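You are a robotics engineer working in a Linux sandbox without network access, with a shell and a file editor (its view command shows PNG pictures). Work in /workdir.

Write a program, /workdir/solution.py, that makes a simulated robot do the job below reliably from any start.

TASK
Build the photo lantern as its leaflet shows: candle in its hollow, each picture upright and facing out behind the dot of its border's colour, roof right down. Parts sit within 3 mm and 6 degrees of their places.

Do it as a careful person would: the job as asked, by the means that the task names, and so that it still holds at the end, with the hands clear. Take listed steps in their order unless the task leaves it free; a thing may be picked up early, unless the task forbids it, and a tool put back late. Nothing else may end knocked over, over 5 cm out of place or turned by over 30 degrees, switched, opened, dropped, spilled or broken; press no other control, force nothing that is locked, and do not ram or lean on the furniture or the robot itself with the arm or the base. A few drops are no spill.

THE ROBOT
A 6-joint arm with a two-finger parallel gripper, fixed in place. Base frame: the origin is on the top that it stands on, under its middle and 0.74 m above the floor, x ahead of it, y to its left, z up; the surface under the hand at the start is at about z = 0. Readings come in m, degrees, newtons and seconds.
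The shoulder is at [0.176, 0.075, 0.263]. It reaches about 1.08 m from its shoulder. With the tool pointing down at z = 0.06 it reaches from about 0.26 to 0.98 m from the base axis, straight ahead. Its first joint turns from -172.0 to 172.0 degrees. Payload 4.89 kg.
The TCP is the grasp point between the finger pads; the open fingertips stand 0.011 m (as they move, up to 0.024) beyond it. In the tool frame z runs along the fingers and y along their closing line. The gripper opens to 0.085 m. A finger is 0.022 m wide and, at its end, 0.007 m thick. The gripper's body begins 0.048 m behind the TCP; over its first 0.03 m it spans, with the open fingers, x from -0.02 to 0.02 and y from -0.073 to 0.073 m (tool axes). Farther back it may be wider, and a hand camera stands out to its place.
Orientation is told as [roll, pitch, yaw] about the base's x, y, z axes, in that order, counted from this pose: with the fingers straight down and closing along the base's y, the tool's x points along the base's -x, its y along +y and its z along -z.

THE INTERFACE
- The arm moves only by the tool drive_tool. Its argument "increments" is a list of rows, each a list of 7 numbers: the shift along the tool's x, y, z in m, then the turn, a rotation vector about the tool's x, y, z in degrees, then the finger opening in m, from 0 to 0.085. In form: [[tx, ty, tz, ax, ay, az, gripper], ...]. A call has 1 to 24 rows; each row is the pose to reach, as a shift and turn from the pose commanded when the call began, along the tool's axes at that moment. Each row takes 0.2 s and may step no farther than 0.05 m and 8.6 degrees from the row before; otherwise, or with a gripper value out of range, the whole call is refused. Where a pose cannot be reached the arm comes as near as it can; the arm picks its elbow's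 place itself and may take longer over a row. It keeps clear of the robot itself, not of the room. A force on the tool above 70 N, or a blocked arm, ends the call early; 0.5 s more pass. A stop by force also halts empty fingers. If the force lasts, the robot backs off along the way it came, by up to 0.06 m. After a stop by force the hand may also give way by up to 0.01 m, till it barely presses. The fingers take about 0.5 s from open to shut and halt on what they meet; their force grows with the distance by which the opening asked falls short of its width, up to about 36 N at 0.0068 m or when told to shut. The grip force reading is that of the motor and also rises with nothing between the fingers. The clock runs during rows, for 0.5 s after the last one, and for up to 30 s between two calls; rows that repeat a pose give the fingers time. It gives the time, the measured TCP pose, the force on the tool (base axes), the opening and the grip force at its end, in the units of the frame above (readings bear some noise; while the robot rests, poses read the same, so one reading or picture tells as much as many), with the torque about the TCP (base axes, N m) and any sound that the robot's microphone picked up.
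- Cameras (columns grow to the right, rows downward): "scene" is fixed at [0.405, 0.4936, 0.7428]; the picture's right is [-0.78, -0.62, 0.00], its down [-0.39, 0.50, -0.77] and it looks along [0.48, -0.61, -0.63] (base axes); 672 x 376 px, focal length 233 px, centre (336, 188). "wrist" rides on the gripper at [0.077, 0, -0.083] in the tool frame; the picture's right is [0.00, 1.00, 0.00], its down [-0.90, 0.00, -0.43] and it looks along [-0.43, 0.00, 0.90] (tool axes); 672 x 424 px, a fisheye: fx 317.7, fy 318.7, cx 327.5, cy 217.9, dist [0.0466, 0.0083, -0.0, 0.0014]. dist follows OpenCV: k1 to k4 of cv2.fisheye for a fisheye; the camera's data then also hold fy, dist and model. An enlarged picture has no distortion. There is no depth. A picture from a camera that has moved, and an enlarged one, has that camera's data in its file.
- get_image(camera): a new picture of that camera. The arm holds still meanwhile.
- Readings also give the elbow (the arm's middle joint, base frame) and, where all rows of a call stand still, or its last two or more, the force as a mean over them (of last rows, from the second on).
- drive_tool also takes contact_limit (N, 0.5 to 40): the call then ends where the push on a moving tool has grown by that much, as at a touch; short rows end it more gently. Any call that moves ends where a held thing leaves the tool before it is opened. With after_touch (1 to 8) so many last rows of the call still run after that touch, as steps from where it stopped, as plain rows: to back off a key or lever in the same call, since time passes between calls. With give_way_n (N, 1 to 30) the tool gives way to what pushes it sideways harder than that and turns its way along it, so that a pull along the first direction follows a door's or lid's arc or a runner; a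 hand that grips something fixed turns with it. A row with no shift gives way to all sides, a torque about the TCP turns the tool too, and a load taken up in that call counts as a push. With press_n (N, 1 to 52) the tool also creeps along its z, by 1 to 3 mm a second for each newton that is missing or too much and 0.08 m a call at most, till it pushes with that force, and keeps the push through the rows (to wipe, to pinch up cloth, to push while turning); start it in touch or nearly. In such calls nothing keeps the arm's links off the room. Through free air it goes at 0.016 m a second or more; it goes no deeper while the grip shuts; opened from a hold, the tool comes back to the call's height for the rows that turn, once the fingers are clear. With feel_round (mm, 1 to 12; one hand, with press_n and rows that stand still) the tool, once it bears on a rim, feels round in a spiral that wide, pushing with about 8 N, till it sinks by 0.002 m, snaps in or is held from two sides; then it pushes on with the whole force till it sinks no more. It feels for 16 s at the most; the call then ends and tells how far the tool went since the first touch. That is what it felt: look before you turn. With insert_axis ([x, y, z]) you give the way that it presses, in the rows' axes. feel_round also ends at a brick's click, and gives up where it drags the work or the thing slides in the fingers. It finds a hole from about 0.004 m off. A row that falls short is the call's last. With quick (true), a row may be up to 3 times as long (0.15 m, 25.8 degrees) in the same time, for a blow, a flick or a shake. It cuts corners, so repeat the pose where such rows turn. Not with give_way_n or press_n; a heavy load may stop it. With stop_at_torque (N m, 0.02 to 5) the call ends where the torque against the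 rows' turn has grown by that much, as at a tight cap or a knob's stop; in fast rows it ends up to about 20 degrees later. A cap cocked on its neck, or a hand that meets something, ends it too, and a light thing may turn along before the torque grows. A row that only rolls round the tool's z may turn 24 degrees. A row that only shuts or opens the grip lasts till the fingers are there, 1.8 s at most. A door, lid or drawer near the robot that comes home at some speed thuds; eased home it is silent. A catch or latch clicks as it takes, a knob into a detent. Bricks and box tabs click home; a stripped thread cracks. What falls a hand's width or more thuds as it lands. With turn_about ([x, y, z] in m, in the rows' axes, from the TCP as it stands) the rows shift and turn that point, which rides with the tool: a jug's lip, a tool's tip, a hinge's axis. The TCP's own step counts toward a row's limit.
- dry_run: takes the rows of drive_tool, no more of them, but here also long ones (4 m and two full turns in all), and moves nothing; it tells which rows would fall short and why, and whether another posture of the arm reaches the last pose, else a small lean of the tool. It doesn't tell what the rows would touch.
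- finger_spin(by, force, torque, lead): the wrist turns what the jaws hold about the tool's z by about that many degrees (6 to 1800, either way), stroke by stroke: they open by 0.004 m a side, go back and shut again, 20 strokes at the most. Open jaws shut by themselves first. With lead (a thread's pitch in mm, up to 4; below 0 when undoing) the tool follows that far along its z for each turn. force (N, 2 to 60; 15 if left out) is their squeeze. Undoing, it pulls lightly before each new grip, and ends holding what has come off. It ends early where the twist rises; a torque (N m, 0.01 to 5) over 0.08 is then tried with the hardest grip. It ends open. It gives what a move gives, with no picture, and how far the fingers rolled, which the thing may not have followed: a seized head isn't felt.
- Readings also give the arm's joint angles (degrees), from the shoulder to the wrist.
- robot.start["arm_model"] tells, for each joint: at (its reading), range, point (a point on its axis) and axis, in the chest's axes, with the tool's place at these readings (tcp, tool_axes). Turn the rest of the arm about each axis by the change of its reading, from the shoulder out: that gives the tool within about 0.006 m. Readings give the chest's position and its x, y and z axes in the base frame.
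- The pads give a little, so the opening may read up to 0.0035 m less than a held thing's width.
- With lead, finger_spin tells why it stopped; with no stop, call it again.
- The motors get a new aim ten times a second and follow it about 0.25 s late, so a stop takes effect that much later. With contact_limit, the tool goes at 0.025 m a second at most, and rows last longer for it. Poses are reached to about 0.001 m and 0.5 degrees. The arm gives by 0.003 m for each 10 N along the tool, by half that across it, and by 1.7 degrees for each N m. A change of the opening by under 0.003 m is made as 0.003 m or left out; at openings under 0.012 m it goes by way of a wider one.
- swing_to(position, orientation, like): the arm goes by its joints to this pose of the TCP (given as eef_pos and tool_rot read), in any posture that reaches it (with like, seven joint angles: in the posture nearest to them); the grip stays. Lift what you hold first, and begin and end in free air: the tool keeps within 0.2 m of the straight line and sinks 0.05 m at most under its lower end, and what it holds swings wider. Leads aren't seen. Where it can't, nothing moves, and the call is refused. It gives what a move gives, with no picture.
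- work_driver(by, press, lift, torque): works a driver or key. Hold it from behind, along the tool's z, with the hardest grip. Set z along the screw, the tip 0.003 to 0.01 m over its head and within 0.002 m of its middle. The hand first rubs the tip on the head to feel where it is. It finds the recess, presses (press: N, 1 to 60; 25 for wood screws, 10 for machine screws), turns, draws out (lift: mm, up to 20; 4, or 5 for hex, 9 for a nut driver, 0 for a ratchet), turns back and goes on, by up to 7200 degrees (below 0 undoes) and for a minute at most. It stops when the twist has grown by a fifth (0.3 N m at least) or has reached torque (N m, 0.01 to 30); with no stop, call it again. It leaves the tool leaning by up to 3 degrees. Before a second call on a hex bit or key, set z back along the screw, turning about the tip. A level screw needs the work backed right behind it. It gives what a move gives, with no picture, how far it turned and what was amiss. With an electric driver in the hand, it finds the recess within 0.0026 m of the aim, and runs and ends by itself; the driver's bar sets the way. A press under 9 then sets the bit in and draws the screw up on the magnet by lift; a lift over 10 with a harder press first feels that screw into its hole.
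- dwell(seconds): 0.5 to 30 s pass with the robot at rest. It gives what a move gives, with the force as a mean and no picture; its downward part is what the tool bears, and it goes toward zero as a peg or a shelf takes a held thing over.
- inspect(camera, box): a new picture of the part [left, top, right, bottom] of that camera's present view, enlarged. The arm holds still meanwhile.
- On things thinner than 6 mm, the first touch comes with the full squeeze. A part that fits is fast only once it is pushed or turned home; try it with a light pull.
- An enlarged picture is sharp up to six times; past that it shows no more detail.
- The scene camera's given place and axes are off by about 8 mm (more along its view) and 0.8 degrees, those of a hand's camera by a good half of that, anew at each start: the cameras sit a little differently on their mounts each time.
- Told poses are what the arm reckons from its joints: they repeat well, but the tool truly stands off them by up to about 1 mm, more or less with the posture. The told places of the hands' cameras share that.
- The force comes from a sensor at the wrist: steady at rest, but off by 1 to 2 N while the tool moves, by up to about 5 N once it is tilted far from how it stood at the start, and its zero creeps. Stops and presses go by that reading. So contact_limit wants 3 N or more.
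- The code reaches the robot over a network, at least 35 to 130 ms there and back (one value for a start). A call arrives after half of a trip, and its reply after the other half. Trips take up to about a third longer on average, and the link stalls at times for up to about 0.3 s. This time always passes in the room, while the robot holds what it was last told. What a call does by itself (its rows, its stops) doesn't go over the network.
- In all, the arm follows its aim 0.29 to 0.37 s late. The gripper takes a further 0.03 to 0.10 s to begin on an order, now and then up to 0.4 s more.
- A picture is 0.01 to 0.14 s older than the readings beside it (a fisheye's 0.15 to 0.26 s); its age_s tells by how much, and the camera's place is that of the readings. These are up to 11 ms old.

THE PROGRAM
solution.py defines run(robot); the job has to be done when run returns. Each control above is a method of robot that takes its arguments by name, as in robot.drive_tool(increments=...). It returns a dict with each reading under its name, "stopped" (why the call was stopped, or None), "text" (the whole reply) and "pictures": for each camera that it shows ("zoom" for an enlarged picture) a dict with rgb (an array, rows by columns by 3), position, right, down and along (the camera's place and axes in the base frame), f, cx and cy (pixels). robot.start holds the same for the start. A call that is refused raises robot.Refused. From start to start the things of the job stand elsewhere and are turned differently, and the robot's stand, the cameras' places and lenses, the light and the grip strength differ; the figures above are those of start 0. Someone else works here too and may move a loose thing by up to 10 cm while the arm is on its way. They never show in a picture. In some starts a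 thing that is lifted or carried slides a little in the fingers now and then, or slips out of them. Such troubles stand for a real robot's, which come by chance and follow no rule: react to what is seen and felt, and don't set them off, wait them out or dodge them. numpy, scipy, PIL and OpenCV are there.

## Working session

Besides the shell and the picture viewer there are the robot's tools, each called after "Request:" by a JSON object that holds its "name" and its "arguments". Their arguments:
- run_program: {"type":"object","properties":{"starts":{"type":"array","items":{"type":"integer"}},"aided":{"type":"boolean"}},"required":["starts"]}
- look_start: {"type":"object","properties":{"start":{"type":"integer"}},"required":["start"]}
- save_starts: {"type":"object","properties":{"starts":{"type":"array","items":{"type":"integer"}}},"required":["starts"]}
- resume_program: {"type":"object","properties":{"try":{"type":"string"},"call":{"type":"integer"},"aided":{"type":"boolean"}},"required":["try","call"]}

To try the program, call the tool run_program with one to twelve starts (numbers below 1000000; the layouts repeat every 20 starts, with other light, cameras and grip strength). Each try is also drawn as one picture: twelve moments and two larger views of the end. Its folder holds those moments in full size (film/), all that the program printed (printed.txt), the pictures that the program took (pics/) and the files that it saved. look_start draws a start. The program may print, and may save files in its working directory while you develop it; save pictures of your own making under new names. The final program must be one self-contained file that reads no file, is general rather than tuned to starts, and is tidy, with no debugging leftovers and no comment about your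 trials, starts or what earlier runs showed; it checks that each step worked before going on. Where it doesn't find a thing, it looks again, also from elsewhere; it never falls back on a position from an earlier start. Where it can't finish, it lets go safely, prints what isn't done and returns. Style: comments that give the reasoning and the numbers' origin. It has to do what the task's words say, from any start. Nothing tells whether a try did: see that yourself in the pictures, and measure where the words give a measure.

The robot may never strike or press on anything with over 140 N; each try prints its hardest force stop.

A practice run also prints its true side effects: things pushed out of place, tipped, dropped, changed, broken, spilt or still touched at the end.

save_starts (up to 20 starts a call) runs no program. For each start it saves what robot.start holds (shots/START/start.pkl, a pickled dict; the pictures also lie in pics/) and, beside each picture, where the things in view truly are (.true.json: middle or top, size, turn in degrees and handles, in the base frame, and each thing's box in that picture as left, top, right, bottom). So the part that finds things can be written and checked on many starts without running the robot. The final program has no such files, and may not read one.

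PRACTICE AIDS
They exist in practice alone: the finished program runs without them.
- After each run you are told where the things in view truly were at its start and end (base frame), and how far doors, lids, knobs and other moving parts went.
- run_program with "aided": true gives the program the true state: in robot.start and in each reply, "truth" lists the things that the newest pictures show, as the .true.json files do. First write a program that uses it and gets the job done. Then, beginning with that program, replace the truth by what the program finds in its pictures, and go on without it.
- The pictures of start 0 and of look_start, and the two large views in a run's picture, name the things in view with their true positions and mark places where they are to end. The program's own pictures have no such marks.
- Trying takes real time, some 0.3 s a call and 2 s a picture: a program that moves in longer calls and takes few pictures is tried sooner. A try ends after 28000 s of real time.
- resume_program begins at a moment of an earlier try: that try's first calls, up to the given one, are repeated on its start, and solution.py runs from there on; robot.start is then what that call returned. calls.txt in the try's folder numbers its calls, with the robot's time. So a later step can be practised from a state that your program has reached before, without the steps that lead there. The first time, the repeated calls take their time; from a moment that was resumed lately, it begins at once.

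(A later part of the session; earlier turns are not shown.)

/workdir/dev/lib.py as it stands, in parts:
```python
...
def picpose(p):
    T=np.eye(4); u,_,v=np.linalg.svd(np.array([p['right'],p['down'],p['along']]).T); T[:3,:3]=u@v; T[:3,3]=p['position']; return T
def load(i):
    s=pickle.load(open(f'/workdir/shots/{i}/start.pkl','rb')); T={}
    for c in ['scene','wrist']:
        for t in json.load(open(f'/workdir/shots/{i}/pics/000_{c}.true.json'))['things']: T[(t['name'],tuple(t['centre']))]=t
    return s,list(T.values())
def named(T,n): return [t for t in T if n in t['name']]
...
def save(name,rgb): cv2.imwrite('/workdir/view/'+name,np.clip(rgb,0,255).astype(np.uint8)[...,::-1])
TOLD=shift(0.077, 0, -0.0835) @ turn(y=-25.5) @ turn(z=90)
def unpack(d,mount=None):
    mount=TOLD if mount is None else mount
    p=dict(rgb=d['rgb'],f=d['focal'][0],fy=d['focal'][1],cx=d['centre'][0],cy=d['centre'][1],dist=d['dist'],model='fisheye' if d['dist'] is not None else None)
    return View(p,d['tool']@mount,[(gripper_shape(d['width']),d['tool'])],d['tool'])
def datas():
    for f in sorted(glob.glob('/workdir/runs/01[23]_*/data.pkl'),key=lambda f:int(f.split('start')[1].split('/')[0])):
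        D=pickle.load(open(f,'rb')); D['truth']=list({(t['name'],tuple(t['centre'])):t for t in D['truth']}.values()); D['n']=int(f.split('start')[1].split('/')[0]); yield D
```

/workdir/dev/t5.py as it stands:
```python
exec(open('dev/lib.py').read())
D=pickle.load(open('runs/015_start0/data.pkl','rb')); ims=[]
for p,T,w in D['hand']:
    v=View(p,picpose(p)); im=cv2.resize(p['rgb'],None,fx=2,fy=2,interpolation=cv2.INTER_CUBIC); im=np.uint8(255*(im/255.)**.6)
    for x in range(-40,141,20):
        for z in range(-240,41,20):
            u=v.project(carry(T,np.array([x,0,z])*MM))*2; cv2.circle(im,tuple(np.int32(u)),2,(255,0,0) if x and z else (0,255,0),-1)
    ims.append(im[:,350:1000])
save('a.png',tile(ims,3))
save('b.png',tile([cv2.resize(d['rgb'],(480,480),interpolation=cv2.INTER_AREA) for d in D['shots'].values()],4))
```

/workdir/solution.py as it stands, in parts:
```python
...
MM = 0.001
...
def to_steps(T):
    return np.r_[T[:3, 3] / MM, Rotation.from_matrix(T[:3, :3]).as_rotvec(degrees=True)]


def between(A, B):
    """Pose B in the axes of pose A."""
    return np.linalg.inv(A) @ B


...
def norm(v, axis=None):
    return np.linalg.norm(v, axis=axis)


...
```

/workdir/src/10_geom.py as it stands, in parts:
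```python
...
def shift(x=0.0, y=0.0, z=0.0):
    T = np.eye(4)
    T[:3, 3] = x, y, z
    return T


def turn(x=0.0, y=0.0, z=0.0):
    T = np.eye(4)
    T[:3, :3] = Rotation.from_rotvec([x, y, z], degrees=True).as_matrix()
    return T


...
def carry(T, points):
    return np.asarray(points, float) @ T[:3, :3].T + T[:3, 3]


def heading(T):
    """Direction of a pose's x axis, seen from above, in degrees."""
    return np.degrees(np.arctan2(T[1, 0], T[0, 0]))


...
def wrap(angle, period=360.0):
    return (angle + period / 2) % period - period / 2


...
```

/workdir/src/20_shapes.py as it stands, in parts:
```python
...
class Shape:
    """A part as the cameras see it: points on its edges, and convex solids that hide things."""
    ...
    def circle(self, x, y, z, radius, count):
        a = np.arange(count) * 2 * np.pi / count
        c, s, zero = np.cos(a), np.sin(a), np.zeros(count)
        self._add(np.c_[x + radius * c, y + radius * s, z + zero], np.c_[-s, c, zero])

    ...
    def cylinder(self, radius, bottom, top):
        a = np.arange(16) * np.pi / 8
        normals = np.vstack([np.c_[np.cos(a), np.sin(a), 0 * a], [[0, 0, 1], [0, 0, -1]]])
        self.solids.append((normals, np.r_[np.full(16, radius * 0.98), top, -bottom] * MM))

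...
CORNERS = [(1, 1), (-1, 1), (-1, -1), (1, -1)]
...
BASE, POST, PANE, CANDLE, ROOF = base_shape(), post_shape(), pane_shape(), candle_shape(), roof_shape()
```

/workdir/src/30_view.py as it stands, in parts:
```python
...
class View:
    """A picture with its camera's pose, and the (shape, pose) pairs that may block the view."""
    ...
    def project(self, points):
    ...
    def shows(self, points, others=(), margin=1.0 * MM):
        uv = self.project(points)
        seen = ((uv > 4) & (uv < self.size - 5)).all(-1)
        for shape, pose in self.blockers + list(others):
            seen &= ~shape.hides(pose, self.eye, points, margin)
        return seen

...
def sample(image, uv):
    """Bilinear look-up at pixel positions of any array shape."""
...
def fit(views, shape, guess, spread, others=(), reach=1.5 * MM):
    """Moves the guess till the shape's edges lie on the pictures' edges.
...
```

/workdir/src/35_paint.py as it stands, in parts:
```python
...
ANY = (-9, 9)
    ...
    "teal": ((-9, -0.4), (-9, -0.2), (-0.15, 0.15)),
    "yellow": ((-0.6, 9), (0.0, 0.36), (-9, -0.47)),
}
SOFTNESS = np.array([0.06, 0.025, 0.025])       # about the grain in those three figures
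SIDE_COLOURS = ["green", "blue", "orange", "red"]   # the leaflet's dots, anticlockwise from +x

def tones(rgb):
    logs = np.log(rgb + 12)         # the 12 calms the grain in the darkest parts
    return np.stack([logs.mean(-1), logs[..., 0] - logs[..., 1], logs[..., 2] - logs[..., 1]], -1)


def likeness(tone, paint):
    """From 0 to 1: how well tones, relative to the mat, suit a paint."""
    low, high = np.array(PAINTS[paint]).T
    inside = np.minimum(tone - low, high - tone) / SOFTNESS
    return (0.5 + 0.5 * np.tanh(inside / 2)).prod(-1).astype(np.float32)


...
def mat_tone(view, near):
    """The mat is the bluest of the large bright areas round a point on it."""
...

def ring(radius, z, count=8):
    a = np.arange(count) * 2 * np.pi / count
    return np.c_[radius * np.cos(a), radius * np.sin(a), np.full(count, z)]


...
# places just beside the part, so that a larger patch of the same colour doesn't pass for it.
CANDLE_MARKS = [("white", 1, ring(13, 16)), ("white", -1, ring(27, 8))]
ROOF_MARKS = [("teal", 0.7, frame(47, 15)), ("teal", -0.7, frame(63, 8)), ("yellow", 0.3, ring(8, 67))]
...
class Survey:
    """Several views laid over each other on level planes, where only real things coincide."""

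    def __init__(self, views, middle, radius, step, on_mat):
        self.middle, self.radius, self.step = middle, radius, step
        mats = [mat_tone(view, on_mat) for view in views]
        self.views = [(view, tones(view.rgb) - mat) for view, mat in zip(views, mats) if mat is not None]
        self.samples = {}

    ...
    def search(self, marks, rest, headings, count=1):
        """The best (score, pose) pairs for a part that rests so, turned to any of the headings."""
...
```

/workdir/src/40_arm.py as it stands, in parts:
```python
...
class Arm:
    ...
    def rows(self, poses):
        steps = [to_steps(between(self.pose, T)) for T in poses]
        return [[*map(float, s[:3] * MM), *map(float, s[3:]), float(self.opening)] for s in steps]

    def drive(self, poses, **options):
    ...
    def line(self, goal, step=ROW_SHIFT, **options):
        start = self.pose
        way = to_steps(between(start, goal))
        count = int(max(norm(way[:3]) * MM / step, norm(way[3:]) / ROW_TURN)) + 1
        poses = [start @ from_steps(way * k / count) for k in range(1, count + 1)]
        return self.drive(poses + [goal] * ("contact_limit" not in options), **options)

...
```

View /workdir/view/a.png

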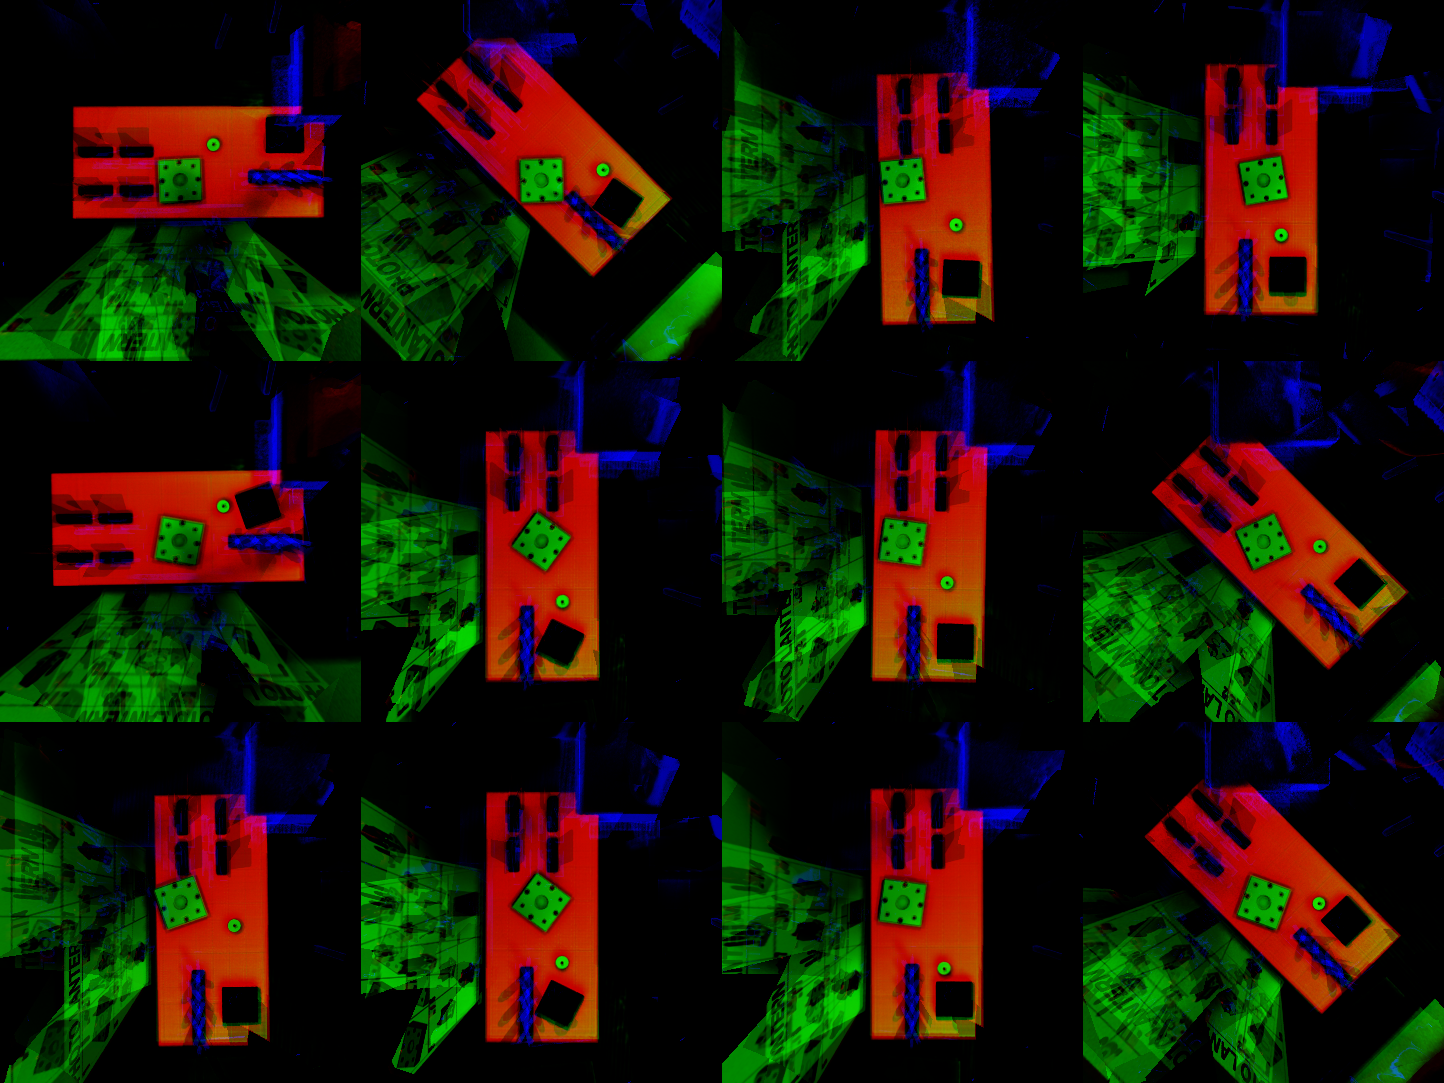

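View /workdir/view/b.png

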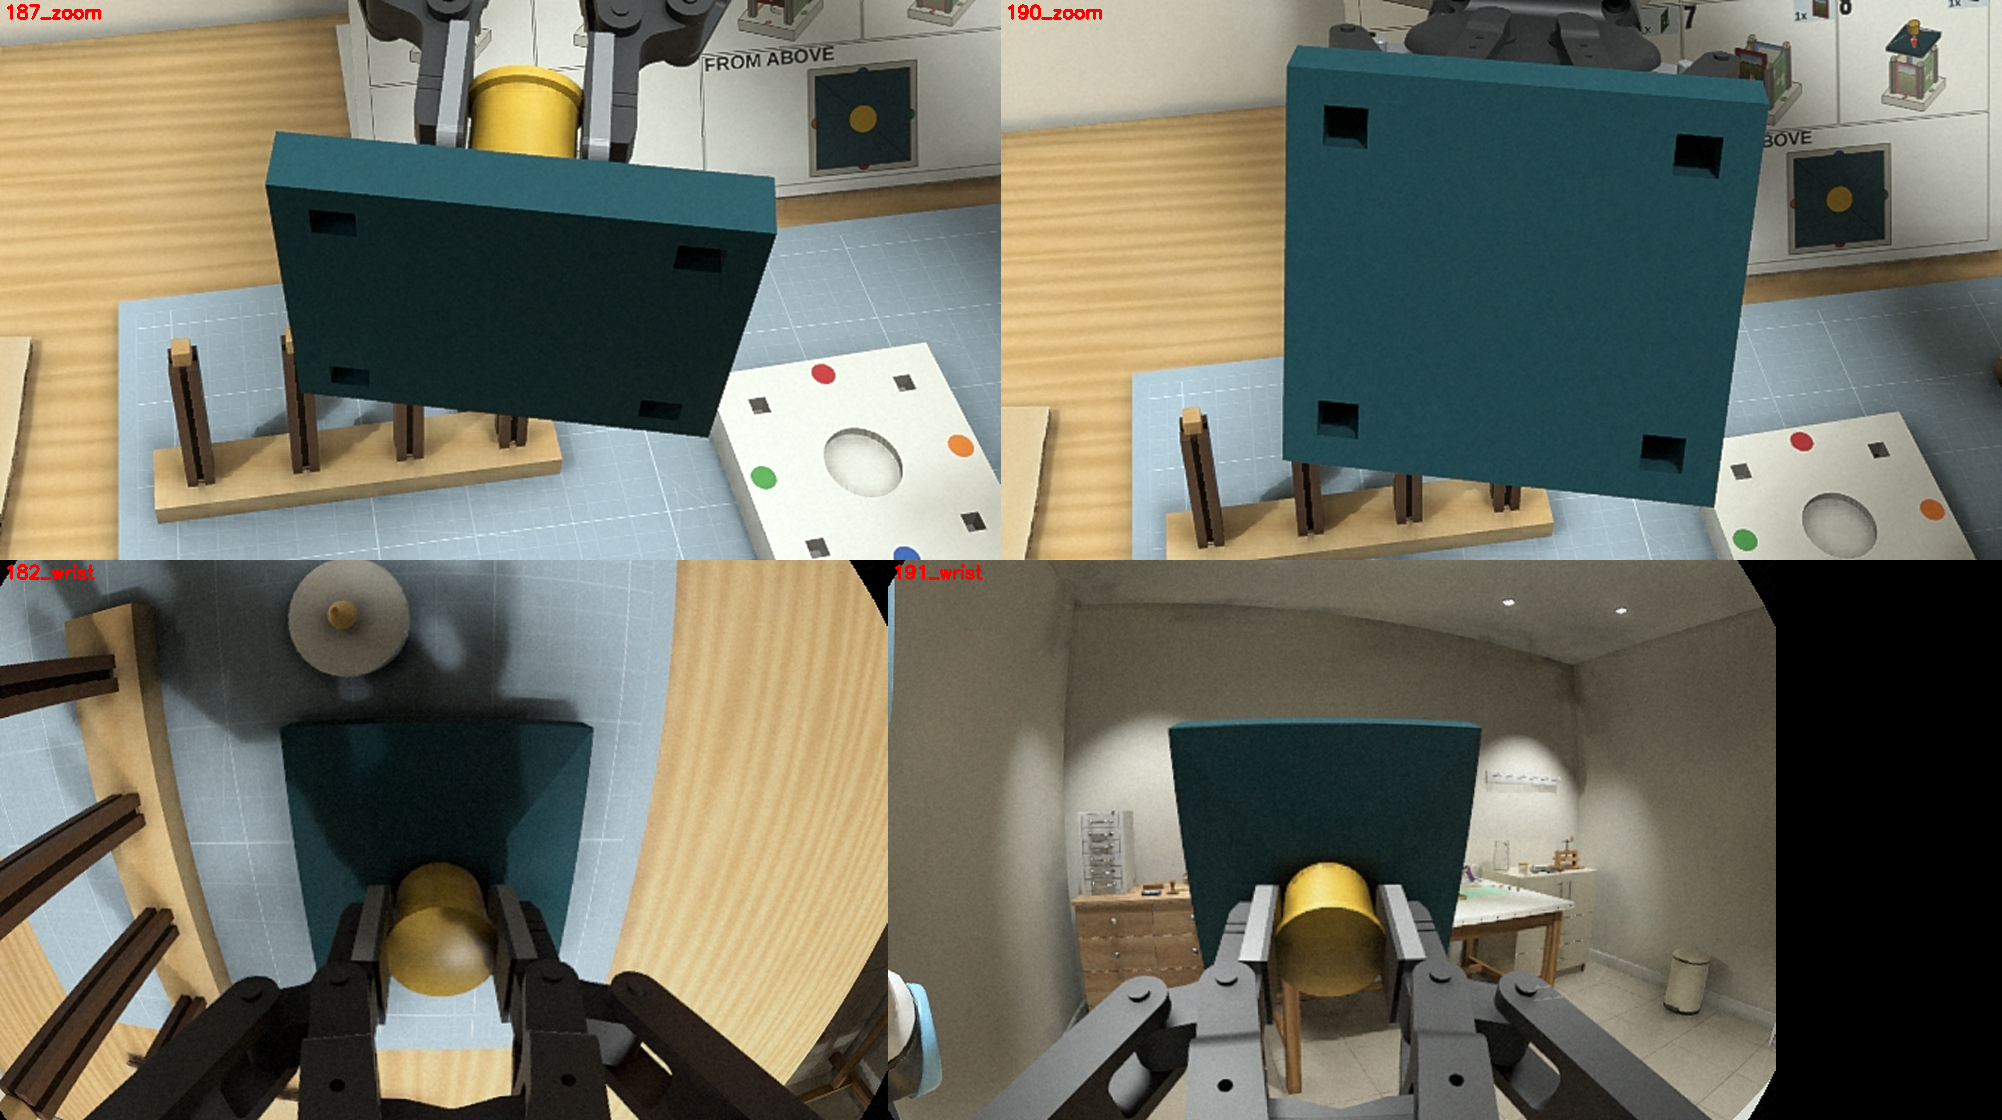

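```bash
cd /workdir; tail -8 runs/015_start0/calls.txt | cut -c1-700; tail -3 runs/014_start0/calls.txt | cut -c1-700
```

```text
19 20.7 s inspect
20 20.8 s dry_run
21 22.4 s drive_tool
22 25.7 s drive_tool
23 27.3 s drive_tool
24 27.4 s inspect
25 27.4 s dry_run
26 27.5 s dry_run
14 14.0 s inspect
15 14.1 s dry_run
16 14.1 s dry_run
```

```bash
cd /workdir; python3 - <<'E'
s=open('src/40_arm.py').read()
s=s.replace('''        steps = [to_steps(between(self.pose, T)) for T in poses]
        return [[*map(float, s[:3] * MM), *map(float, s[3:]), float(self.opening)] for s in steps]
''','''        rows, last = [], np.zeros(3)
        for T in poses:
            step = to_steps(between(self.pose, T))
            other = step[3:] * (1 - 360 / max(norm(step[3:]), 1e-9))    # the same turn, the long way
            last = min(step[3:], other, key=lambda v: norm(v - last)) if norm(last) > 90 else step[3:]
            rows.append([float(x) for x in (*step[:3] * MM, *last, self.opening)])
        return rows
''')
open('src/40_arm.py','w').write(s)
E
cat src/[1-5]*.py dev/x_exp.py > solution.py
```

```text
(no output)
```

Request:
{"name": "run_program", "arguments": {"starts": [0], "aided": true}}

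```text
start 0: the program ran to its end; ended at 89 s after 494 calls; force stops 0; side effects: none; picture: runs/016_start0/film.png
truly, at the start (base frame, m): plaster lantern base middle [0.48, 0.009, 0.022], turned 47.0 degrees; battery candle middle [0.56, 0.161, 0.027], turned -50.0 degrees; grooved post middle [0.749, 0.213, 0.073], turned -135.0 degrees; grooved post middle [0.711, 0.175, 0.073], turned -135.0 degrees; grooved post middle [0.672, 0.136, 0.073], turned -135.0 degrees; grooved post middle [0.634, 0.098, 0.073], turned -135.0 degrees; lake pane middle [0.323, -0.268, 0.058], turned -135.0 degrees; sunset pane middle [0.408, -0.183, 0.058], turned -135.0 degrees; daisy pane middle [0.326, -0.101, 0.058], turned -135.0 degrees; poppy pane middle [0.241, -0.186, 0.058], turned -135.0 degrees; lantern roof middle [0.603, 0.244, 0.043], turned -135.0 degrees; photo lantern leaflet middle [0.701, -0.186, 0.133], turned -136.0 degrees
truly, at the end (base frame, m): plaster lantern base middle [0.48, 0.009, 0.022], turned 47.0 degrees; battery candle middle [0.56, 0.161, 0.027], turned -50.0 degrees; grooved post middle [0.749, 0.213, 0.073], turned -135.0 degrees; grooved post middle [0.711, 0.175, 0.073], turned -135.0 degrees; grooved post middle [0.672, 0.136, 0.073], turned -135.0 degrees; grooved post middle [0.634, 0.098, 0.073], turned -135.0 degrees; lake pane middle [0.323, -0.268, 0.058], turned -135.0 degrees; sunset pane middle [0.408, -0.183, 0.058], turned -135.0 degrees; daisy pane middle [0.326, -0.101, 0.058], turned -135.0 degrees; poppy pane middle [0.241, -0.186, 0.058], turned -135.0 degrees; lantern roof middle [0.603, 0.244, 0.043], turned -135.0 degrees; photo lantern project board middle [0.479, 0.007, 0.013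], turned -135.0 degrees; photo lantern leaflet middle [0.701, -0.186, 0.133], turned -136.0 degrees; cardboard base middle [0.853, 0.319, 0.005], turned 44.0 degrees
0.241 -0.186 45 [(-30, 0.095), (-20, 0.095), (-10, 0.1), (0, 0.115), (10, 0.115), (20, 0.1), (30, 0.095)]
0.241 -0.186 -135 [(-30, 0.095), (-20, 0.1), (-10, 0.115), (0, 0.115), (10, 0.1), (20, 0.095), (30, 0.095)]
0.142 -0.253 0 [(-30, 0.11), (-20, 0.115), (-10, 0.115), (0, 0.1), (10, 0.095), (20, 0.095), (30, 0.095)]
0.142 -0.253 180 [(-30, 0.095), (-20, 0.095), (-10, 0.095), (0, 0.1), (10, 0.115), (20, 0.115), (30, None)]
```

```bash
cd /workdir; sed -i 's/015_start0/016_start0/; s/350:1000/400:950/' dev/t5.py; python3 dev/t5.py
```

```text
(no output)
```

View /workdir/view/a.png

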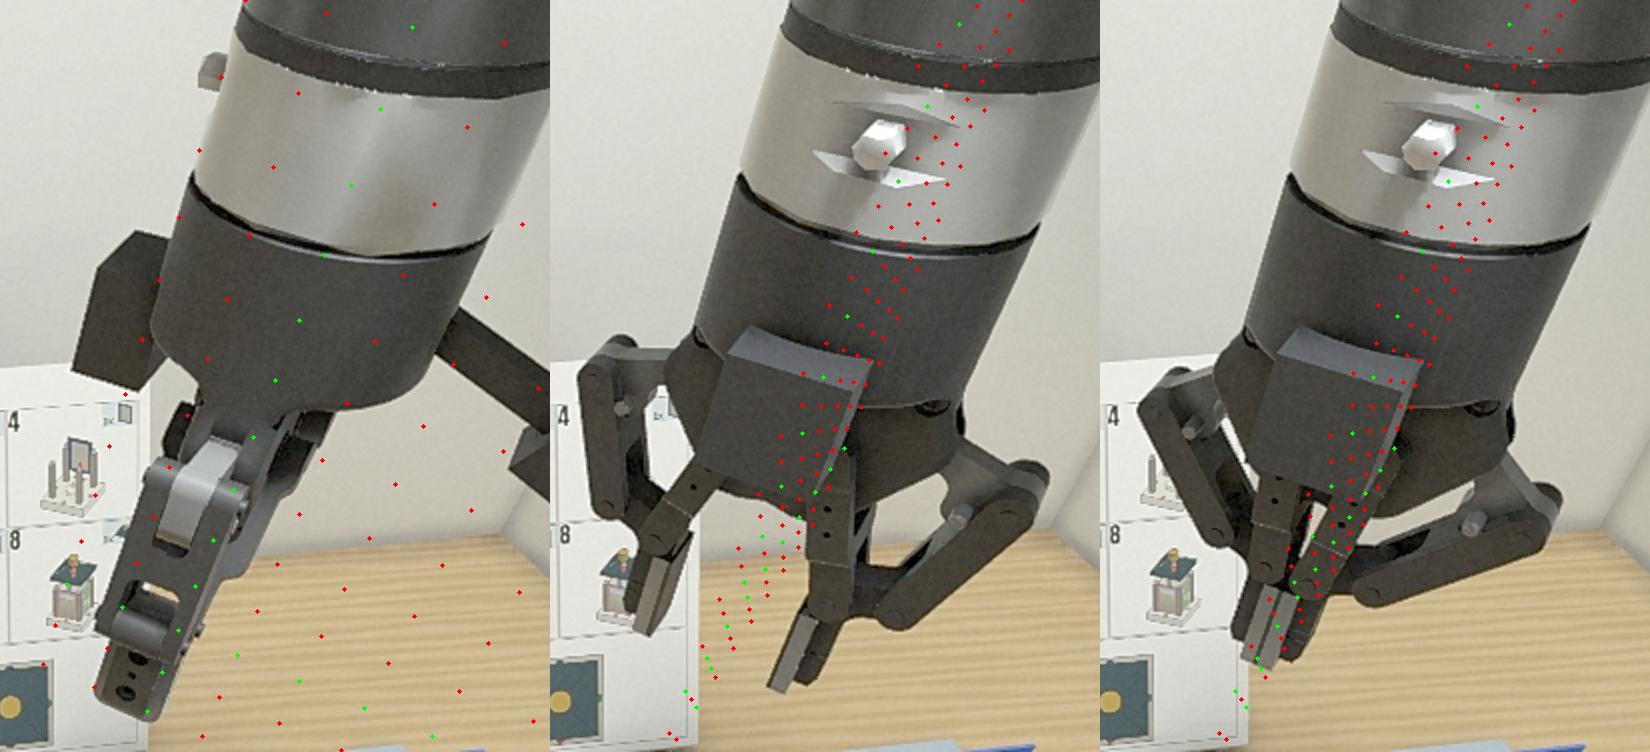

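View /workdir/view/b.png

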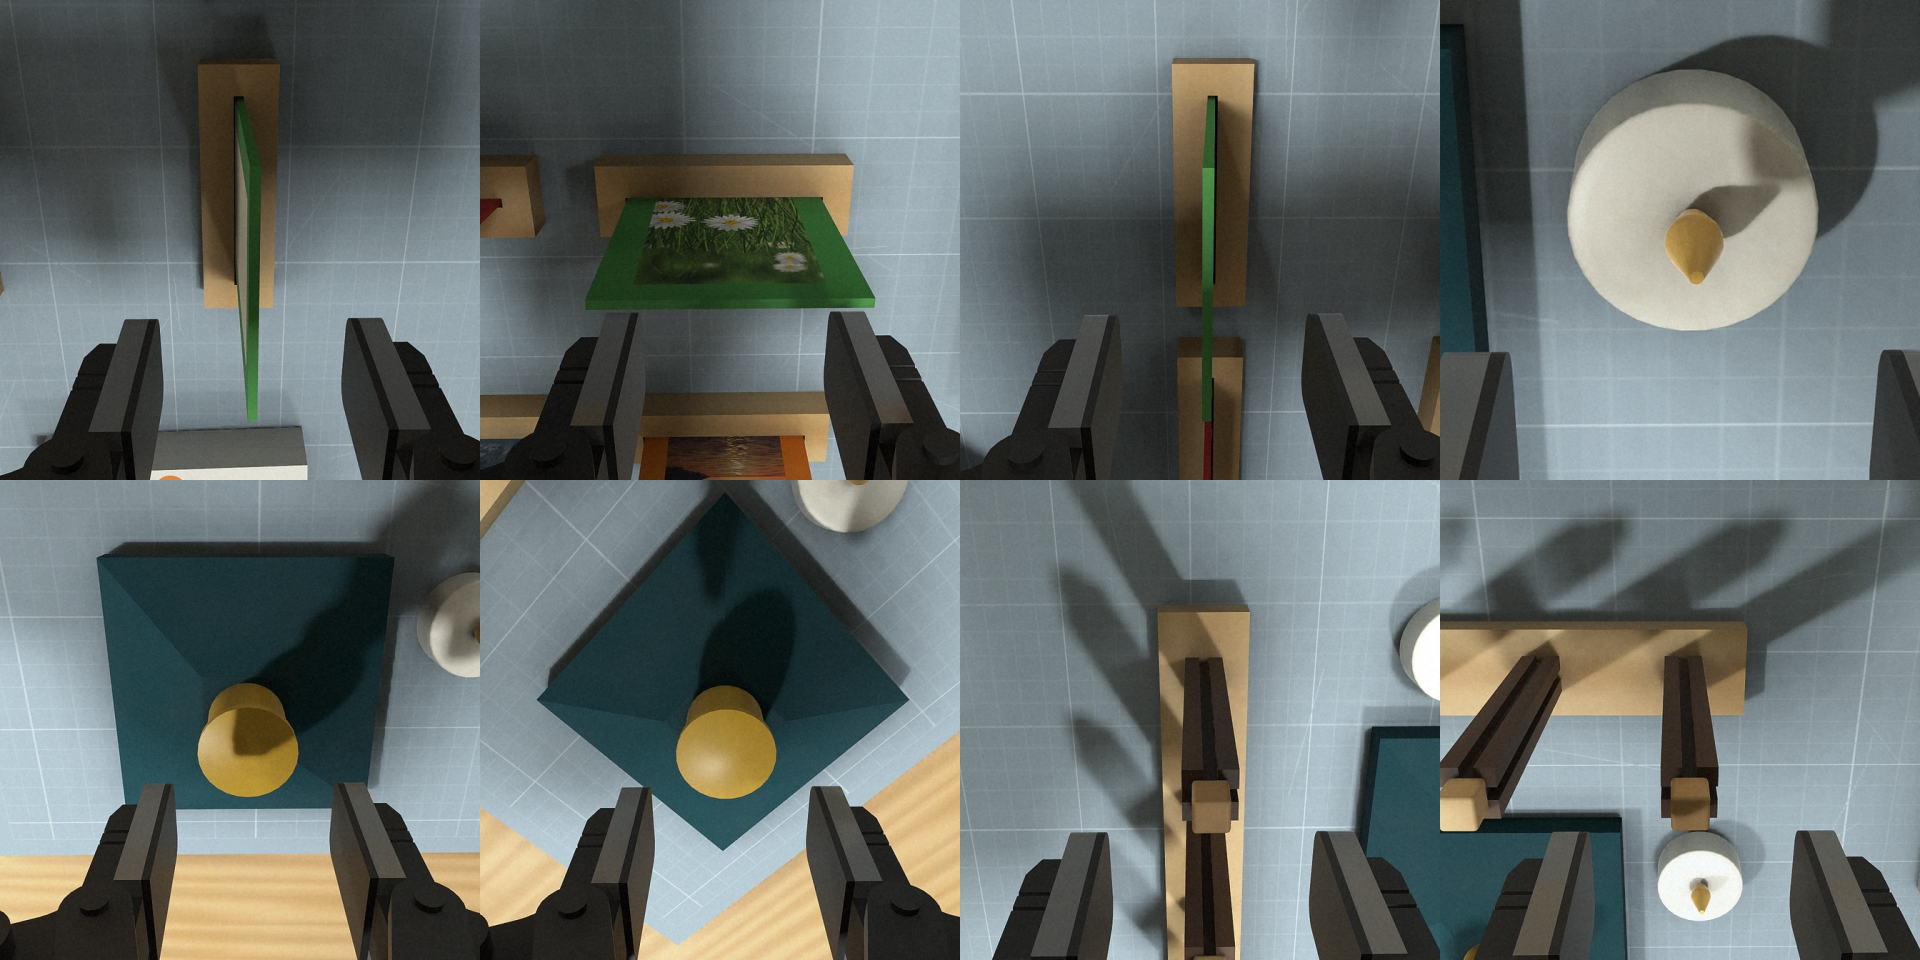

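```bash
cd /workdir; cat > dev/t6.py <<'E'
exec(open('dev/lib.py').read())
D=pickle.load(open('runs/016_start0/data.pkl','rb'))
mount=shift(*np.array([77-2.95,-3.68,-83-3.97])*MM)@turn(-.64,.2,.03)@shift(*-TOLD[:3,3])@TOLD
V={k:unpack(d,mount) for k,d in D['shots'].items()}
def box(l,h,c): s=Shape(); s.box(l,h,c); return s
pv=[V['daisy',y] for y in (45,-45,-135)]
P0=shift(.326,-.101,.058)@turn(z=-135)@turn(x=1.8)@shift(z=-.049)
# stand top
S0=shift(.3265,-.1005,.031)@turn(z=-135)
for a,b in itertools.product((44,45,46,47),(13,14,15,16)):
    s=Shape(); s.box((-a,-b,-20),(a,b,0)); 
    for y in (-b,b): s.line((-a,y,0),(a,y,0),20)
    for x in (-a,a): s.line((x,-b,0),(x,b,0),10)
    T,q=fit(pv,s,S0,[2,2,5,.1,.1,1],[(PANE,P0)],reach=4*MM)
    if q>.5: print('stand',a,b,to_steps(T),round(q,2))
ST=box((-46,-15,0),(46,15,21),(0,0,0)); SP=shift(.3265,-.1005,.009)@turn(z=-135)
for vs in (pv,pv[:1],pv[1:2],pv[2:]):
    for oth in ([],[(ST,SP)]):
        T,q=fit(vs,PANE,P0,[2,1,.5,1,.1,1],oth); print('pane',to_steps(between(P0,T)),round(q,2))
rv=[V['roof',135],V['roof',90]]; R0=shift(.603,.244,.009)@turn(z=45)
for h,t in itertools.product((53.5,54,54.5),(11,12,13,14,15)):
    s=Shape(); s.box((-h,-h,0),(h,h,t),(24,24,4)); s.cylinder(14,14,63); s.circle(0,0,67,15.9,32)
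    T,q=fit(rv,s,R0,[2,2,1,.1,.1,1]); print('roof',h,t,to_steps(between(R0,T)),round(q,2))
C0=shift(.56,.161,.009); T,q=fit([V['candle',135]],CANDLE,C0,[2,2,1,.1,.1,0]); print('candle',to_steps(between(C0,T)),q)
Q0=shift(.634,.098,.023)@turn(z=45)
for k in 45,135: T,q=fit([V['post',k]],POST,Q0,[2,2,1,1,1,3]); print('post',to_steps(between(Q0,T)),q)
p,T,w=D['hand'][0]; v=View(p,picpose(p)); im=cv2.resize(p['rgb'],None,fx=1.2,fy=1.2,interpolation=cv2.INTER_CUBIC); im=np.uint8(255*(im/255.)**.6)
for x in range(-60,141,20):
    for z in range(-240,41,20):
        u=v.project(carry(T,np.array([x,0,z])*MM))*1.2; cv2.circle(im,tuple(np.int32(u)),1,(255,0,0) if x and z else (0,255,0),-1)
save('a.png',im)
E
python3 dev/t6.py
```

```text
stand 44 13 [ 329.25  -99.54   25.14   -0.01    0.   -135.04] 0.6
stand 44 14 [ 329.98 -100.26   25.14   -0.     -0.01 -135.05] 0.85
stand 44 15 [ 327.39 -100.59   33.69    0.01    0.01 -135.01] 0.53
stand 44 16 [ 325.79 -100.97   31.2    -0.01    0.   -135.02] 0.55
stand 45 13 [ 328.54 -100.24   25.15   -0.02   -0.   -135.05] 0.59
stand 45 14 [ 329.27 -100.96   25.14   -0.01   -0.01 -135.05] 0.84
stand 45 16 [ 326.49 -100.27   31.19   -0.01   -0.   -135.01] 0.63
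stand 46 14 [ 328.56 -101.67   25.15   -0.01   -0.02 -135.06] 0.83
stand 47 13 [ 327.12 -101.66   25.18   -0.02   -0.01 -135.05] 0.55
stand 47 14 [ 327.77 -102.45   25.34   -0.02   -0.03 -135.06] 0.8
stand 47 16 [ 326.13 -101.06   26.4    -0.02   -0.02 -135.12] 0.6
pane [ 0.21  0.49  0.54 -0.2  -0.01 -0.01] 0.62
pane [ 0.23  0.56  0.55 -0.16 -0.02  0.02] 0.7
pane [ 0.01  0.43  0.32 -0.21  0.04  0.03] 0.74
pane [ 0.05  0.37  0.36 -0.25  0.03  0.03] 0.78
pane [ 0.18  0.83  0.48 -0.01  0.   -0.08] 0.59
pane [ 0.17  0.87  0.5   0.02  0.01 -0.08] 0.8
pane [ 0.97  0.4  -0.26 -0.16 -0.01 -0.34] 0.63
pane [ 0.31  0.26  0.42 -0.28 -0.03 -0.43] 0.66
roof 53.5 11 [ 0.02 -0.79  4.48  0.07 -0.09 -0.03] 0.71
roof 53.5 12 [ 0.02 -0.79  3.47  0.09 -0.11 -0.02] 0.73
roof 53.5 13 [ 0.03 -0.8   2.49  0.09 -0.05 -0.02] 0.76
roof 53.5 14 [ 0.02 -0.79  1.49  0.09 -0.11 -0.03] 0.76
roof 53.5 15 [ 0.02 -0.77  0.49  0.14 -0.11 -0.03] 0.78
roof 54 11 [ 0.25 -0.28  3.01 -0.04  0.02 -0.04] 0.73
roof 54 12 [ 0.22 -0.27  1.95  0.01 -0.02 -0.04] 0.77
roof 54 13 [ 0.18 -0.26  0.93  0.02  0.01 -0.05] 0.76
roof 54 14 [ 0.24 -0.27 -0.    0.    0.02 -0.04] 0.77
roof 54 15 [ 0.08 -0.21 -1.29  0.18 -0.08 -0.06] 0.75
roof 54.5 11 [ 0.02  0.31  1.1   0.01 -0.04 -0.04] 0.66
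roof 54.5 12 [ 0.02  0.32  0.1  -0.02 -0.04 -0.05] 0.65
roof 54.5 13 [ 0.02  0.33 -0.91 -0.   -0.06 -0.06] 0.66
roof 54.5 14 [ 0.02  0.33 -1.93  0.04 -0.05 -0.05] 0.67
roof 54.5 15 [ 0.02  0.31 -2.99  0.19  0.05 -0.04] 0.72
candle [-0.15  0.55 -0.28  0.   -0.01 -0.  ] 0.8448275862068966
post [ 0.42 -0.14  0.65 -0.02 -0.12 -0.06] 0.9145299145299145
post [ 0.47 -0.3   0.44  0.03 -0.08 -0.08] 0.9401709401709402
```

View /workdir/view/a.png

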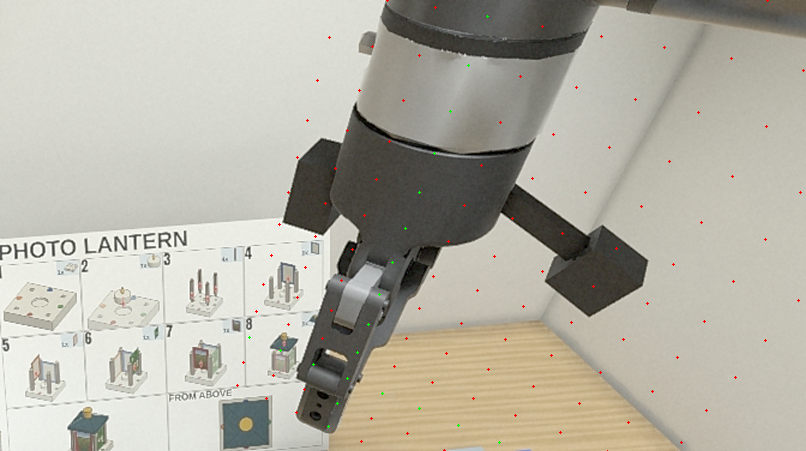

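```bash
cd /workdir; python3 - <<'E'
s=open('src/35_paint.py').read()
s=s.replace('''    "yellow": ((-0.6, 9), (0.0, 0.36), (-9, -0.47)),
''','''    "yellow": ((-0.6, 9), (0.0, 0.36), (-9, -0.47)),
    "plain": (ANY, (0.03, 0.24), (-0.3, -0.03)),        # a pane's back
    "hole": ((-9, -0.1), (-0.1, 0.3), (-0.35, 0.15)),
''')
s=s.replace('''def ring(radius''','''def against_mat(views, near):
    """(view, tones relative to the mat) for those views that show the mat round this point."""
    mats = [mat_tone(view, near) for view in views]
    return [(view, tones(view.rgb) - mat) for view, mat in zip(views, mats) if mat is not None]


def against_white(view):
    """The same where the mat's place isn't known yet; good for small spots on white alone. Each is
    compared with what surrounds it, and doubled, since blur thins out a spot of three pixels."""
    round_it = cv2.morphologyEx(cv2.blur(view.rgb, (2, 2)), cv2.MORPH_CLOSE, np.ones((17, 17)))
    return [(view, (tones(view.rgb) - tones(round_it)) * [1, 2, 2] + WHITE_TONE)]


def ring(radius''')
s=s.replace('''SIDE_COLOURS =''','''WHITE_TONE = np.array([0.25, 0.09, -0.08])
SIDE_COLOURS =''')
s=s.replace('''CANDLE_MARKS =''','''BASE_MARKS = [(colour, 0.2, [dot]) for colour, dot in zip(SIDE_COLOURS, ring(52.5, 0, 4))] + [
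    ("hole", 0.2, [(40 * i, 40 * j, 0) for i, j in CORNERS]),
    ("hole", -0.3, [(a * i, b * j, 0) for i, j in CORNERS for a, b in ((52, 22), (22, 52))])]
CANDLE_MARKS =''')
s=s.replace('''    def __init__(self, views, middle, radius, step, on_mat):
        self.middle, self.radius, self.step = middle, radius, step
        mats = [mat_tone(view, on_mat) for view in views]
        self.views = [(view, tones(view.rgb) - mat) for view, mat in zip(views, mats) if mat is not None]
''','''    def __init__(self, views, middle, radius, step):
        self.views, self.middle, self.radius, self.step = views, middle, radius, step
''')
open('src/35_paint.py','w').write(s)
E
cat > dev/t7.py <<'E'
exec(open('dev/lib.py').read())
for i in range(40):
    s,T=load(i); b=named(T,'lantern base')[0]; out='%2d'%i; t=time.time()
    for c in ['scene','wrist']:
        p=s['pictures'][c]; v=View(p,picpose(p))
        r=Survey(against_white(v),np.array([0,0.]),1.0,.004).search(BASE_MARKS,shift(z=.035),np.arange(0,360,6),2)
        out+=' | %s %.2f/%.2f e%4.0f a%4.0f'%(c,r[0][0],r[1][0],norm(r[0][1][:2,3]-b['centre'][:2])*1000,wrap(heading(r[0][1])-b['yaw']))
    print(out,'%.1f'%(time.time()-t))
E
python3 dev/t7.py
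cat > dev/t8.py <<'E'
exec(open('dev/lib.py').read())
M=pickle.load(open('dev/mounts.pkl','rb'))
for D in datas():
    T=D['truth']; b=named(T,'lantern base')[0]; B=shift(*b['centre'][:2],.035)@turn(z=b['yaw'])
    vs=against_mat([unpack(d,M[D['n']]) for d in D['survey']],B[:3,3]); out='%2d'%D['n']
    for n in 'daisy lake sunset poppy'.split():
        t=named(T,n)[0]; P=shift(*t['centre'][:2],.058)@turn(z=t['yaw'])@turn(x=1.8)@shift(z=-.049); out+=' |'
        pts=carry(P,[(x*MM,0,z*MM) for x in range(-20,21,5) for z in range(30,81,5)])
        for v,tone in vs:
            side=(v.eye-pts.mean(0))@P[:3,1]/norm(v.eye-pts.mean(0)); ok=v.shows(pts)
            if abs(side)>.15 and ok.mean()>.5: out+=' %+.1f:%.2f'%(side,likeness(sample(tone.astype(np.float32),v.project(pts[ok])),'plain').mean())
    print(out)
E
python3 dev/t8.py
```

```text
 0 | scene 0.99/0.64 e  21 a   1 | wrist 0.97/0.59 e   6 a   1 0.9
 1 | scene 0.98/0.55 e  15 a   1 | wrist 1.00/0.54 e   7 a   1 0.9
 2 | scene 0.96/0.58 e  19 a  -3 | wrist 0.71/0.63 e  19 a  -3 0.8
 3 | scene 0.93/0.65 e  28 a  -2 | wrist 0.96/0.50 e   8 a   4 0.9
 4 | scene 0.68/0.65 e 198 a 139 | wrist 1.00/0.64 e   3 a   1 0.9
 5 | scene 0.91/0.60 e  12 a   0 | wrist 0.59/0.54 e 366 a -72 1.0
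 6 | scene 0.95/0.56 e  14 a   0 | wrist 0.98/0.44 e   4 a   0 0.7
 7 | scene 0.70/0.63 e 187 a -75 | wrist 0.99/0.42 e   7 a   3 0.9
 8 | scene 0.98/0.56 e  16 a   2 | wrist 0.55/0.46 e   4 a   2 0.8
 9 | scene 0.85/0.80 e  12 a  -1 | wrist 1.00/0.61 e   6 a  -1 0.9
10 | scene 0.99/0.49 e   8 a   2 | wrist 0.96/0.48 e  14 a   2 0.9
11 | scene 0.91/0.63 e   8 a  -1 | wrist 0.94/0.62 e  10 a  -1 0.9
12 | scene 0.98/0.56 e   6 a  -1 | wrist 1.00/0.63 e   8 a  -1 0.9
13 | scene 0.99/0.46 e   6 a  -1 | wrist 0.99/0.45 e   4 a  -1 0.9
14 | scene 0.96/0.80 e   6 a  -2 | wrist 1.00/0.45 e   7 a  -2 0.8
15 | scene 0.99/0.48 e  18 a   0 | wrist 0.99/0.58 e  10 a   0 0.9
16 | scene 0.82/0.52 e  14 a  -1 | wrist 0.75/0.43 e   6 a  -1 0.8
17 | scene 0.94/0.50 e   6 a  -4 | wrist 1.00/0.59 e   3 a   2 0.9
18 | scene 0.99/0.60 e   9 a   2 | wrist 0.64/0.63 e 245 a 176 0.9
19 | scene 0.97/0.66 e  13 a   2 | wrist 1.00/0.47 e   4 a   2 0.8
20 | scene 0.98/0.65 e   8 a   1 | wrist 0.99/0.47 e   4 a   1 0.9
21 | scene 0.98/0.49 e  11 a   1 | wrist 0.97/0.51 e  11 a   1 0.9
22 | scene 0.99/0.56 e   8 a   3 | wrist 0.99/0.60 e   2 a   3 0.9
23 | scene 0.89/0.68 e  11 a  -2 | wrist 0.99/0.56 e   9 a  -2 0.9
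24 | scene 0.89/0.85 e  15 a   1 | wrist 1.00/0.60 e  15 a   1 0.8
25 | scene 0.87/0.61 e   4 a   0 | wrist 0.50/0.44 e   4 a   0 0.9
26 | scene 0.99/0.47 e   8 a   0 | wrist 0.98/0.60 e  23 a   0 0.9
27 | scene 0.99/0.56 e  14 a   3 | wrist 0.99/0.43 e   6 a   3 0.9
28 | scene 0.96/0.49 e   4 a   2 | wrist 0.75/0.48 e   3 a   2 0.9
29 | scene 0.72/0.63 e   7 a  -1 | wrist 1.00/0.58 e   2 a  -1 0.9
30 | scene 0.93/0.58 e   7 a   2 | wrist 0.94/0.49 e  15 a   2 1.0
31 | scene 0.66/0.64 e 192 a  71 | wrist 0.75/0.47 e  10 a  -1 0.9
32 | scene 0.97/0.45 e  10 a  -1 | wrist 1.00/0.55 e   1 a  -1 0.9
33 | scene 0.99/0.57 e  14 a  -1 | wrist 0.60/0.60 e 172 a-157 0.9
34 | scene 0.91/0.70 e   7 a  -2 | wrist 1.00/0.60 e   7 a  -2 0.9
35 | scene 0.85/0.65 e   7 a   6 | wrist 0.98/0.59 e   4 a   0 0.9
36 | scene 0.84/0.78 e  18 a  -1 | wrist 0.90/0.58 e   3 a  -1 1.1
37 | scene 1.00/0.58 e  14 a   2 | wrist 0.70/0.54 e  15 a   2 0.9
38 | scene 0.89/0.62 e   6 a   2 | wrist 1.00/0.48 e   7 a  -4 0.8
39 | scene 0.87/0.64 e  16 a   2 | wrist 0.93/0.45 e   6 a   2 0.9
 2 | +0.4:0.94 +0.5:0.95 | -0.2:0.08 +0.3:0.87 | -0.2:0.00 -0.3:0.00 +0.3:0.88 | +0.3:0.84 +0.5:0.95
 3 | +0.6:0.96 +0.3:0.93 | +0.3:0.94 -0.3:0.01 | +0.4:0.97 -0.3:0.00 | +0.5:0.95 +0.2:0.79
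 6 | +0.6:0.95 +0.2:0.95 +0.4:0.95 | +0.4:0.95 -0.3:0.02 | +0.4:0.96 -0.3:0.00 +0.2:0.79 | +0.6:0.97 +0.3:0.90
10 | +0.5:0.95 -0.3:0.10 | +0.2:0.73 -0.2:0.16 -0.5:0.07 | +0.2:0.70 -0.2:0.00 -0.5:0.00 | +0.4:0.86 -0.3:0.10
14 | +0.3:0.93 +0.5:0.96 | -0.3:0.04 +0.3:0.88 | -0.3:0.00 -0.4:0.00 +0.3:0.95 | +0.3:0.82 +0.5:0.92
15 | +0.5:0.95 -0.3:0.10 +0.2:0.93 | +0.2:0.77 -0.2:0.14 -0.4:0.08 | +0.3:0.83 -0.2:0.00 -0.5:0.00 | +0.4:0.93 -0.3:0.13
18 | +0.6:0.97 +0.2:0.91 +0.3:0.96 | +0.4:0.97 -0.3:0.04 | +0.4:0.97 -0.3:0.00 | +0.5:0.97 +0.3:0.92
29 | +0.5:0.95 -0.2:0.03 +0.3:0.94 | +0.3:0.95 -0.3:0.09 | +0.3:0.92 -0.3:0.00 -0.4:0.00 | +0.5:0.96 -0.2:0.17 +0.3:0.82
32 | +0.6:0.96 +0.2:0.96 +0.4:0.96 | +0.4:0.96 -0.3:0.04 | +0.4:0.97 -0.3:0.00 +0.2:0.74 | +0.6:0.97 +0.3:0.89
35 | +0.5:0.94 -0.3:0.09 | +0.2:0.91 -0.2:0.10 | +0.2:0.86 -0.2:0.00 -0.5:0.00 | +0.4:0.97 -0.2:0.12
37 | +0.6:0.97 +0.2:0.89 +0.3:0.95 | +0.3:0.96 -0.3:0.06 | +0.4:0.96 -0.3:0.00 | +0.5:0.97 +0.3:0.85
39 | +0.5:0.95 +0.3:0.95 | +0.3:0.94 | +0.3:0.95 -0.2:0.00 | +0.5:0.94 +0.3:0.83
```

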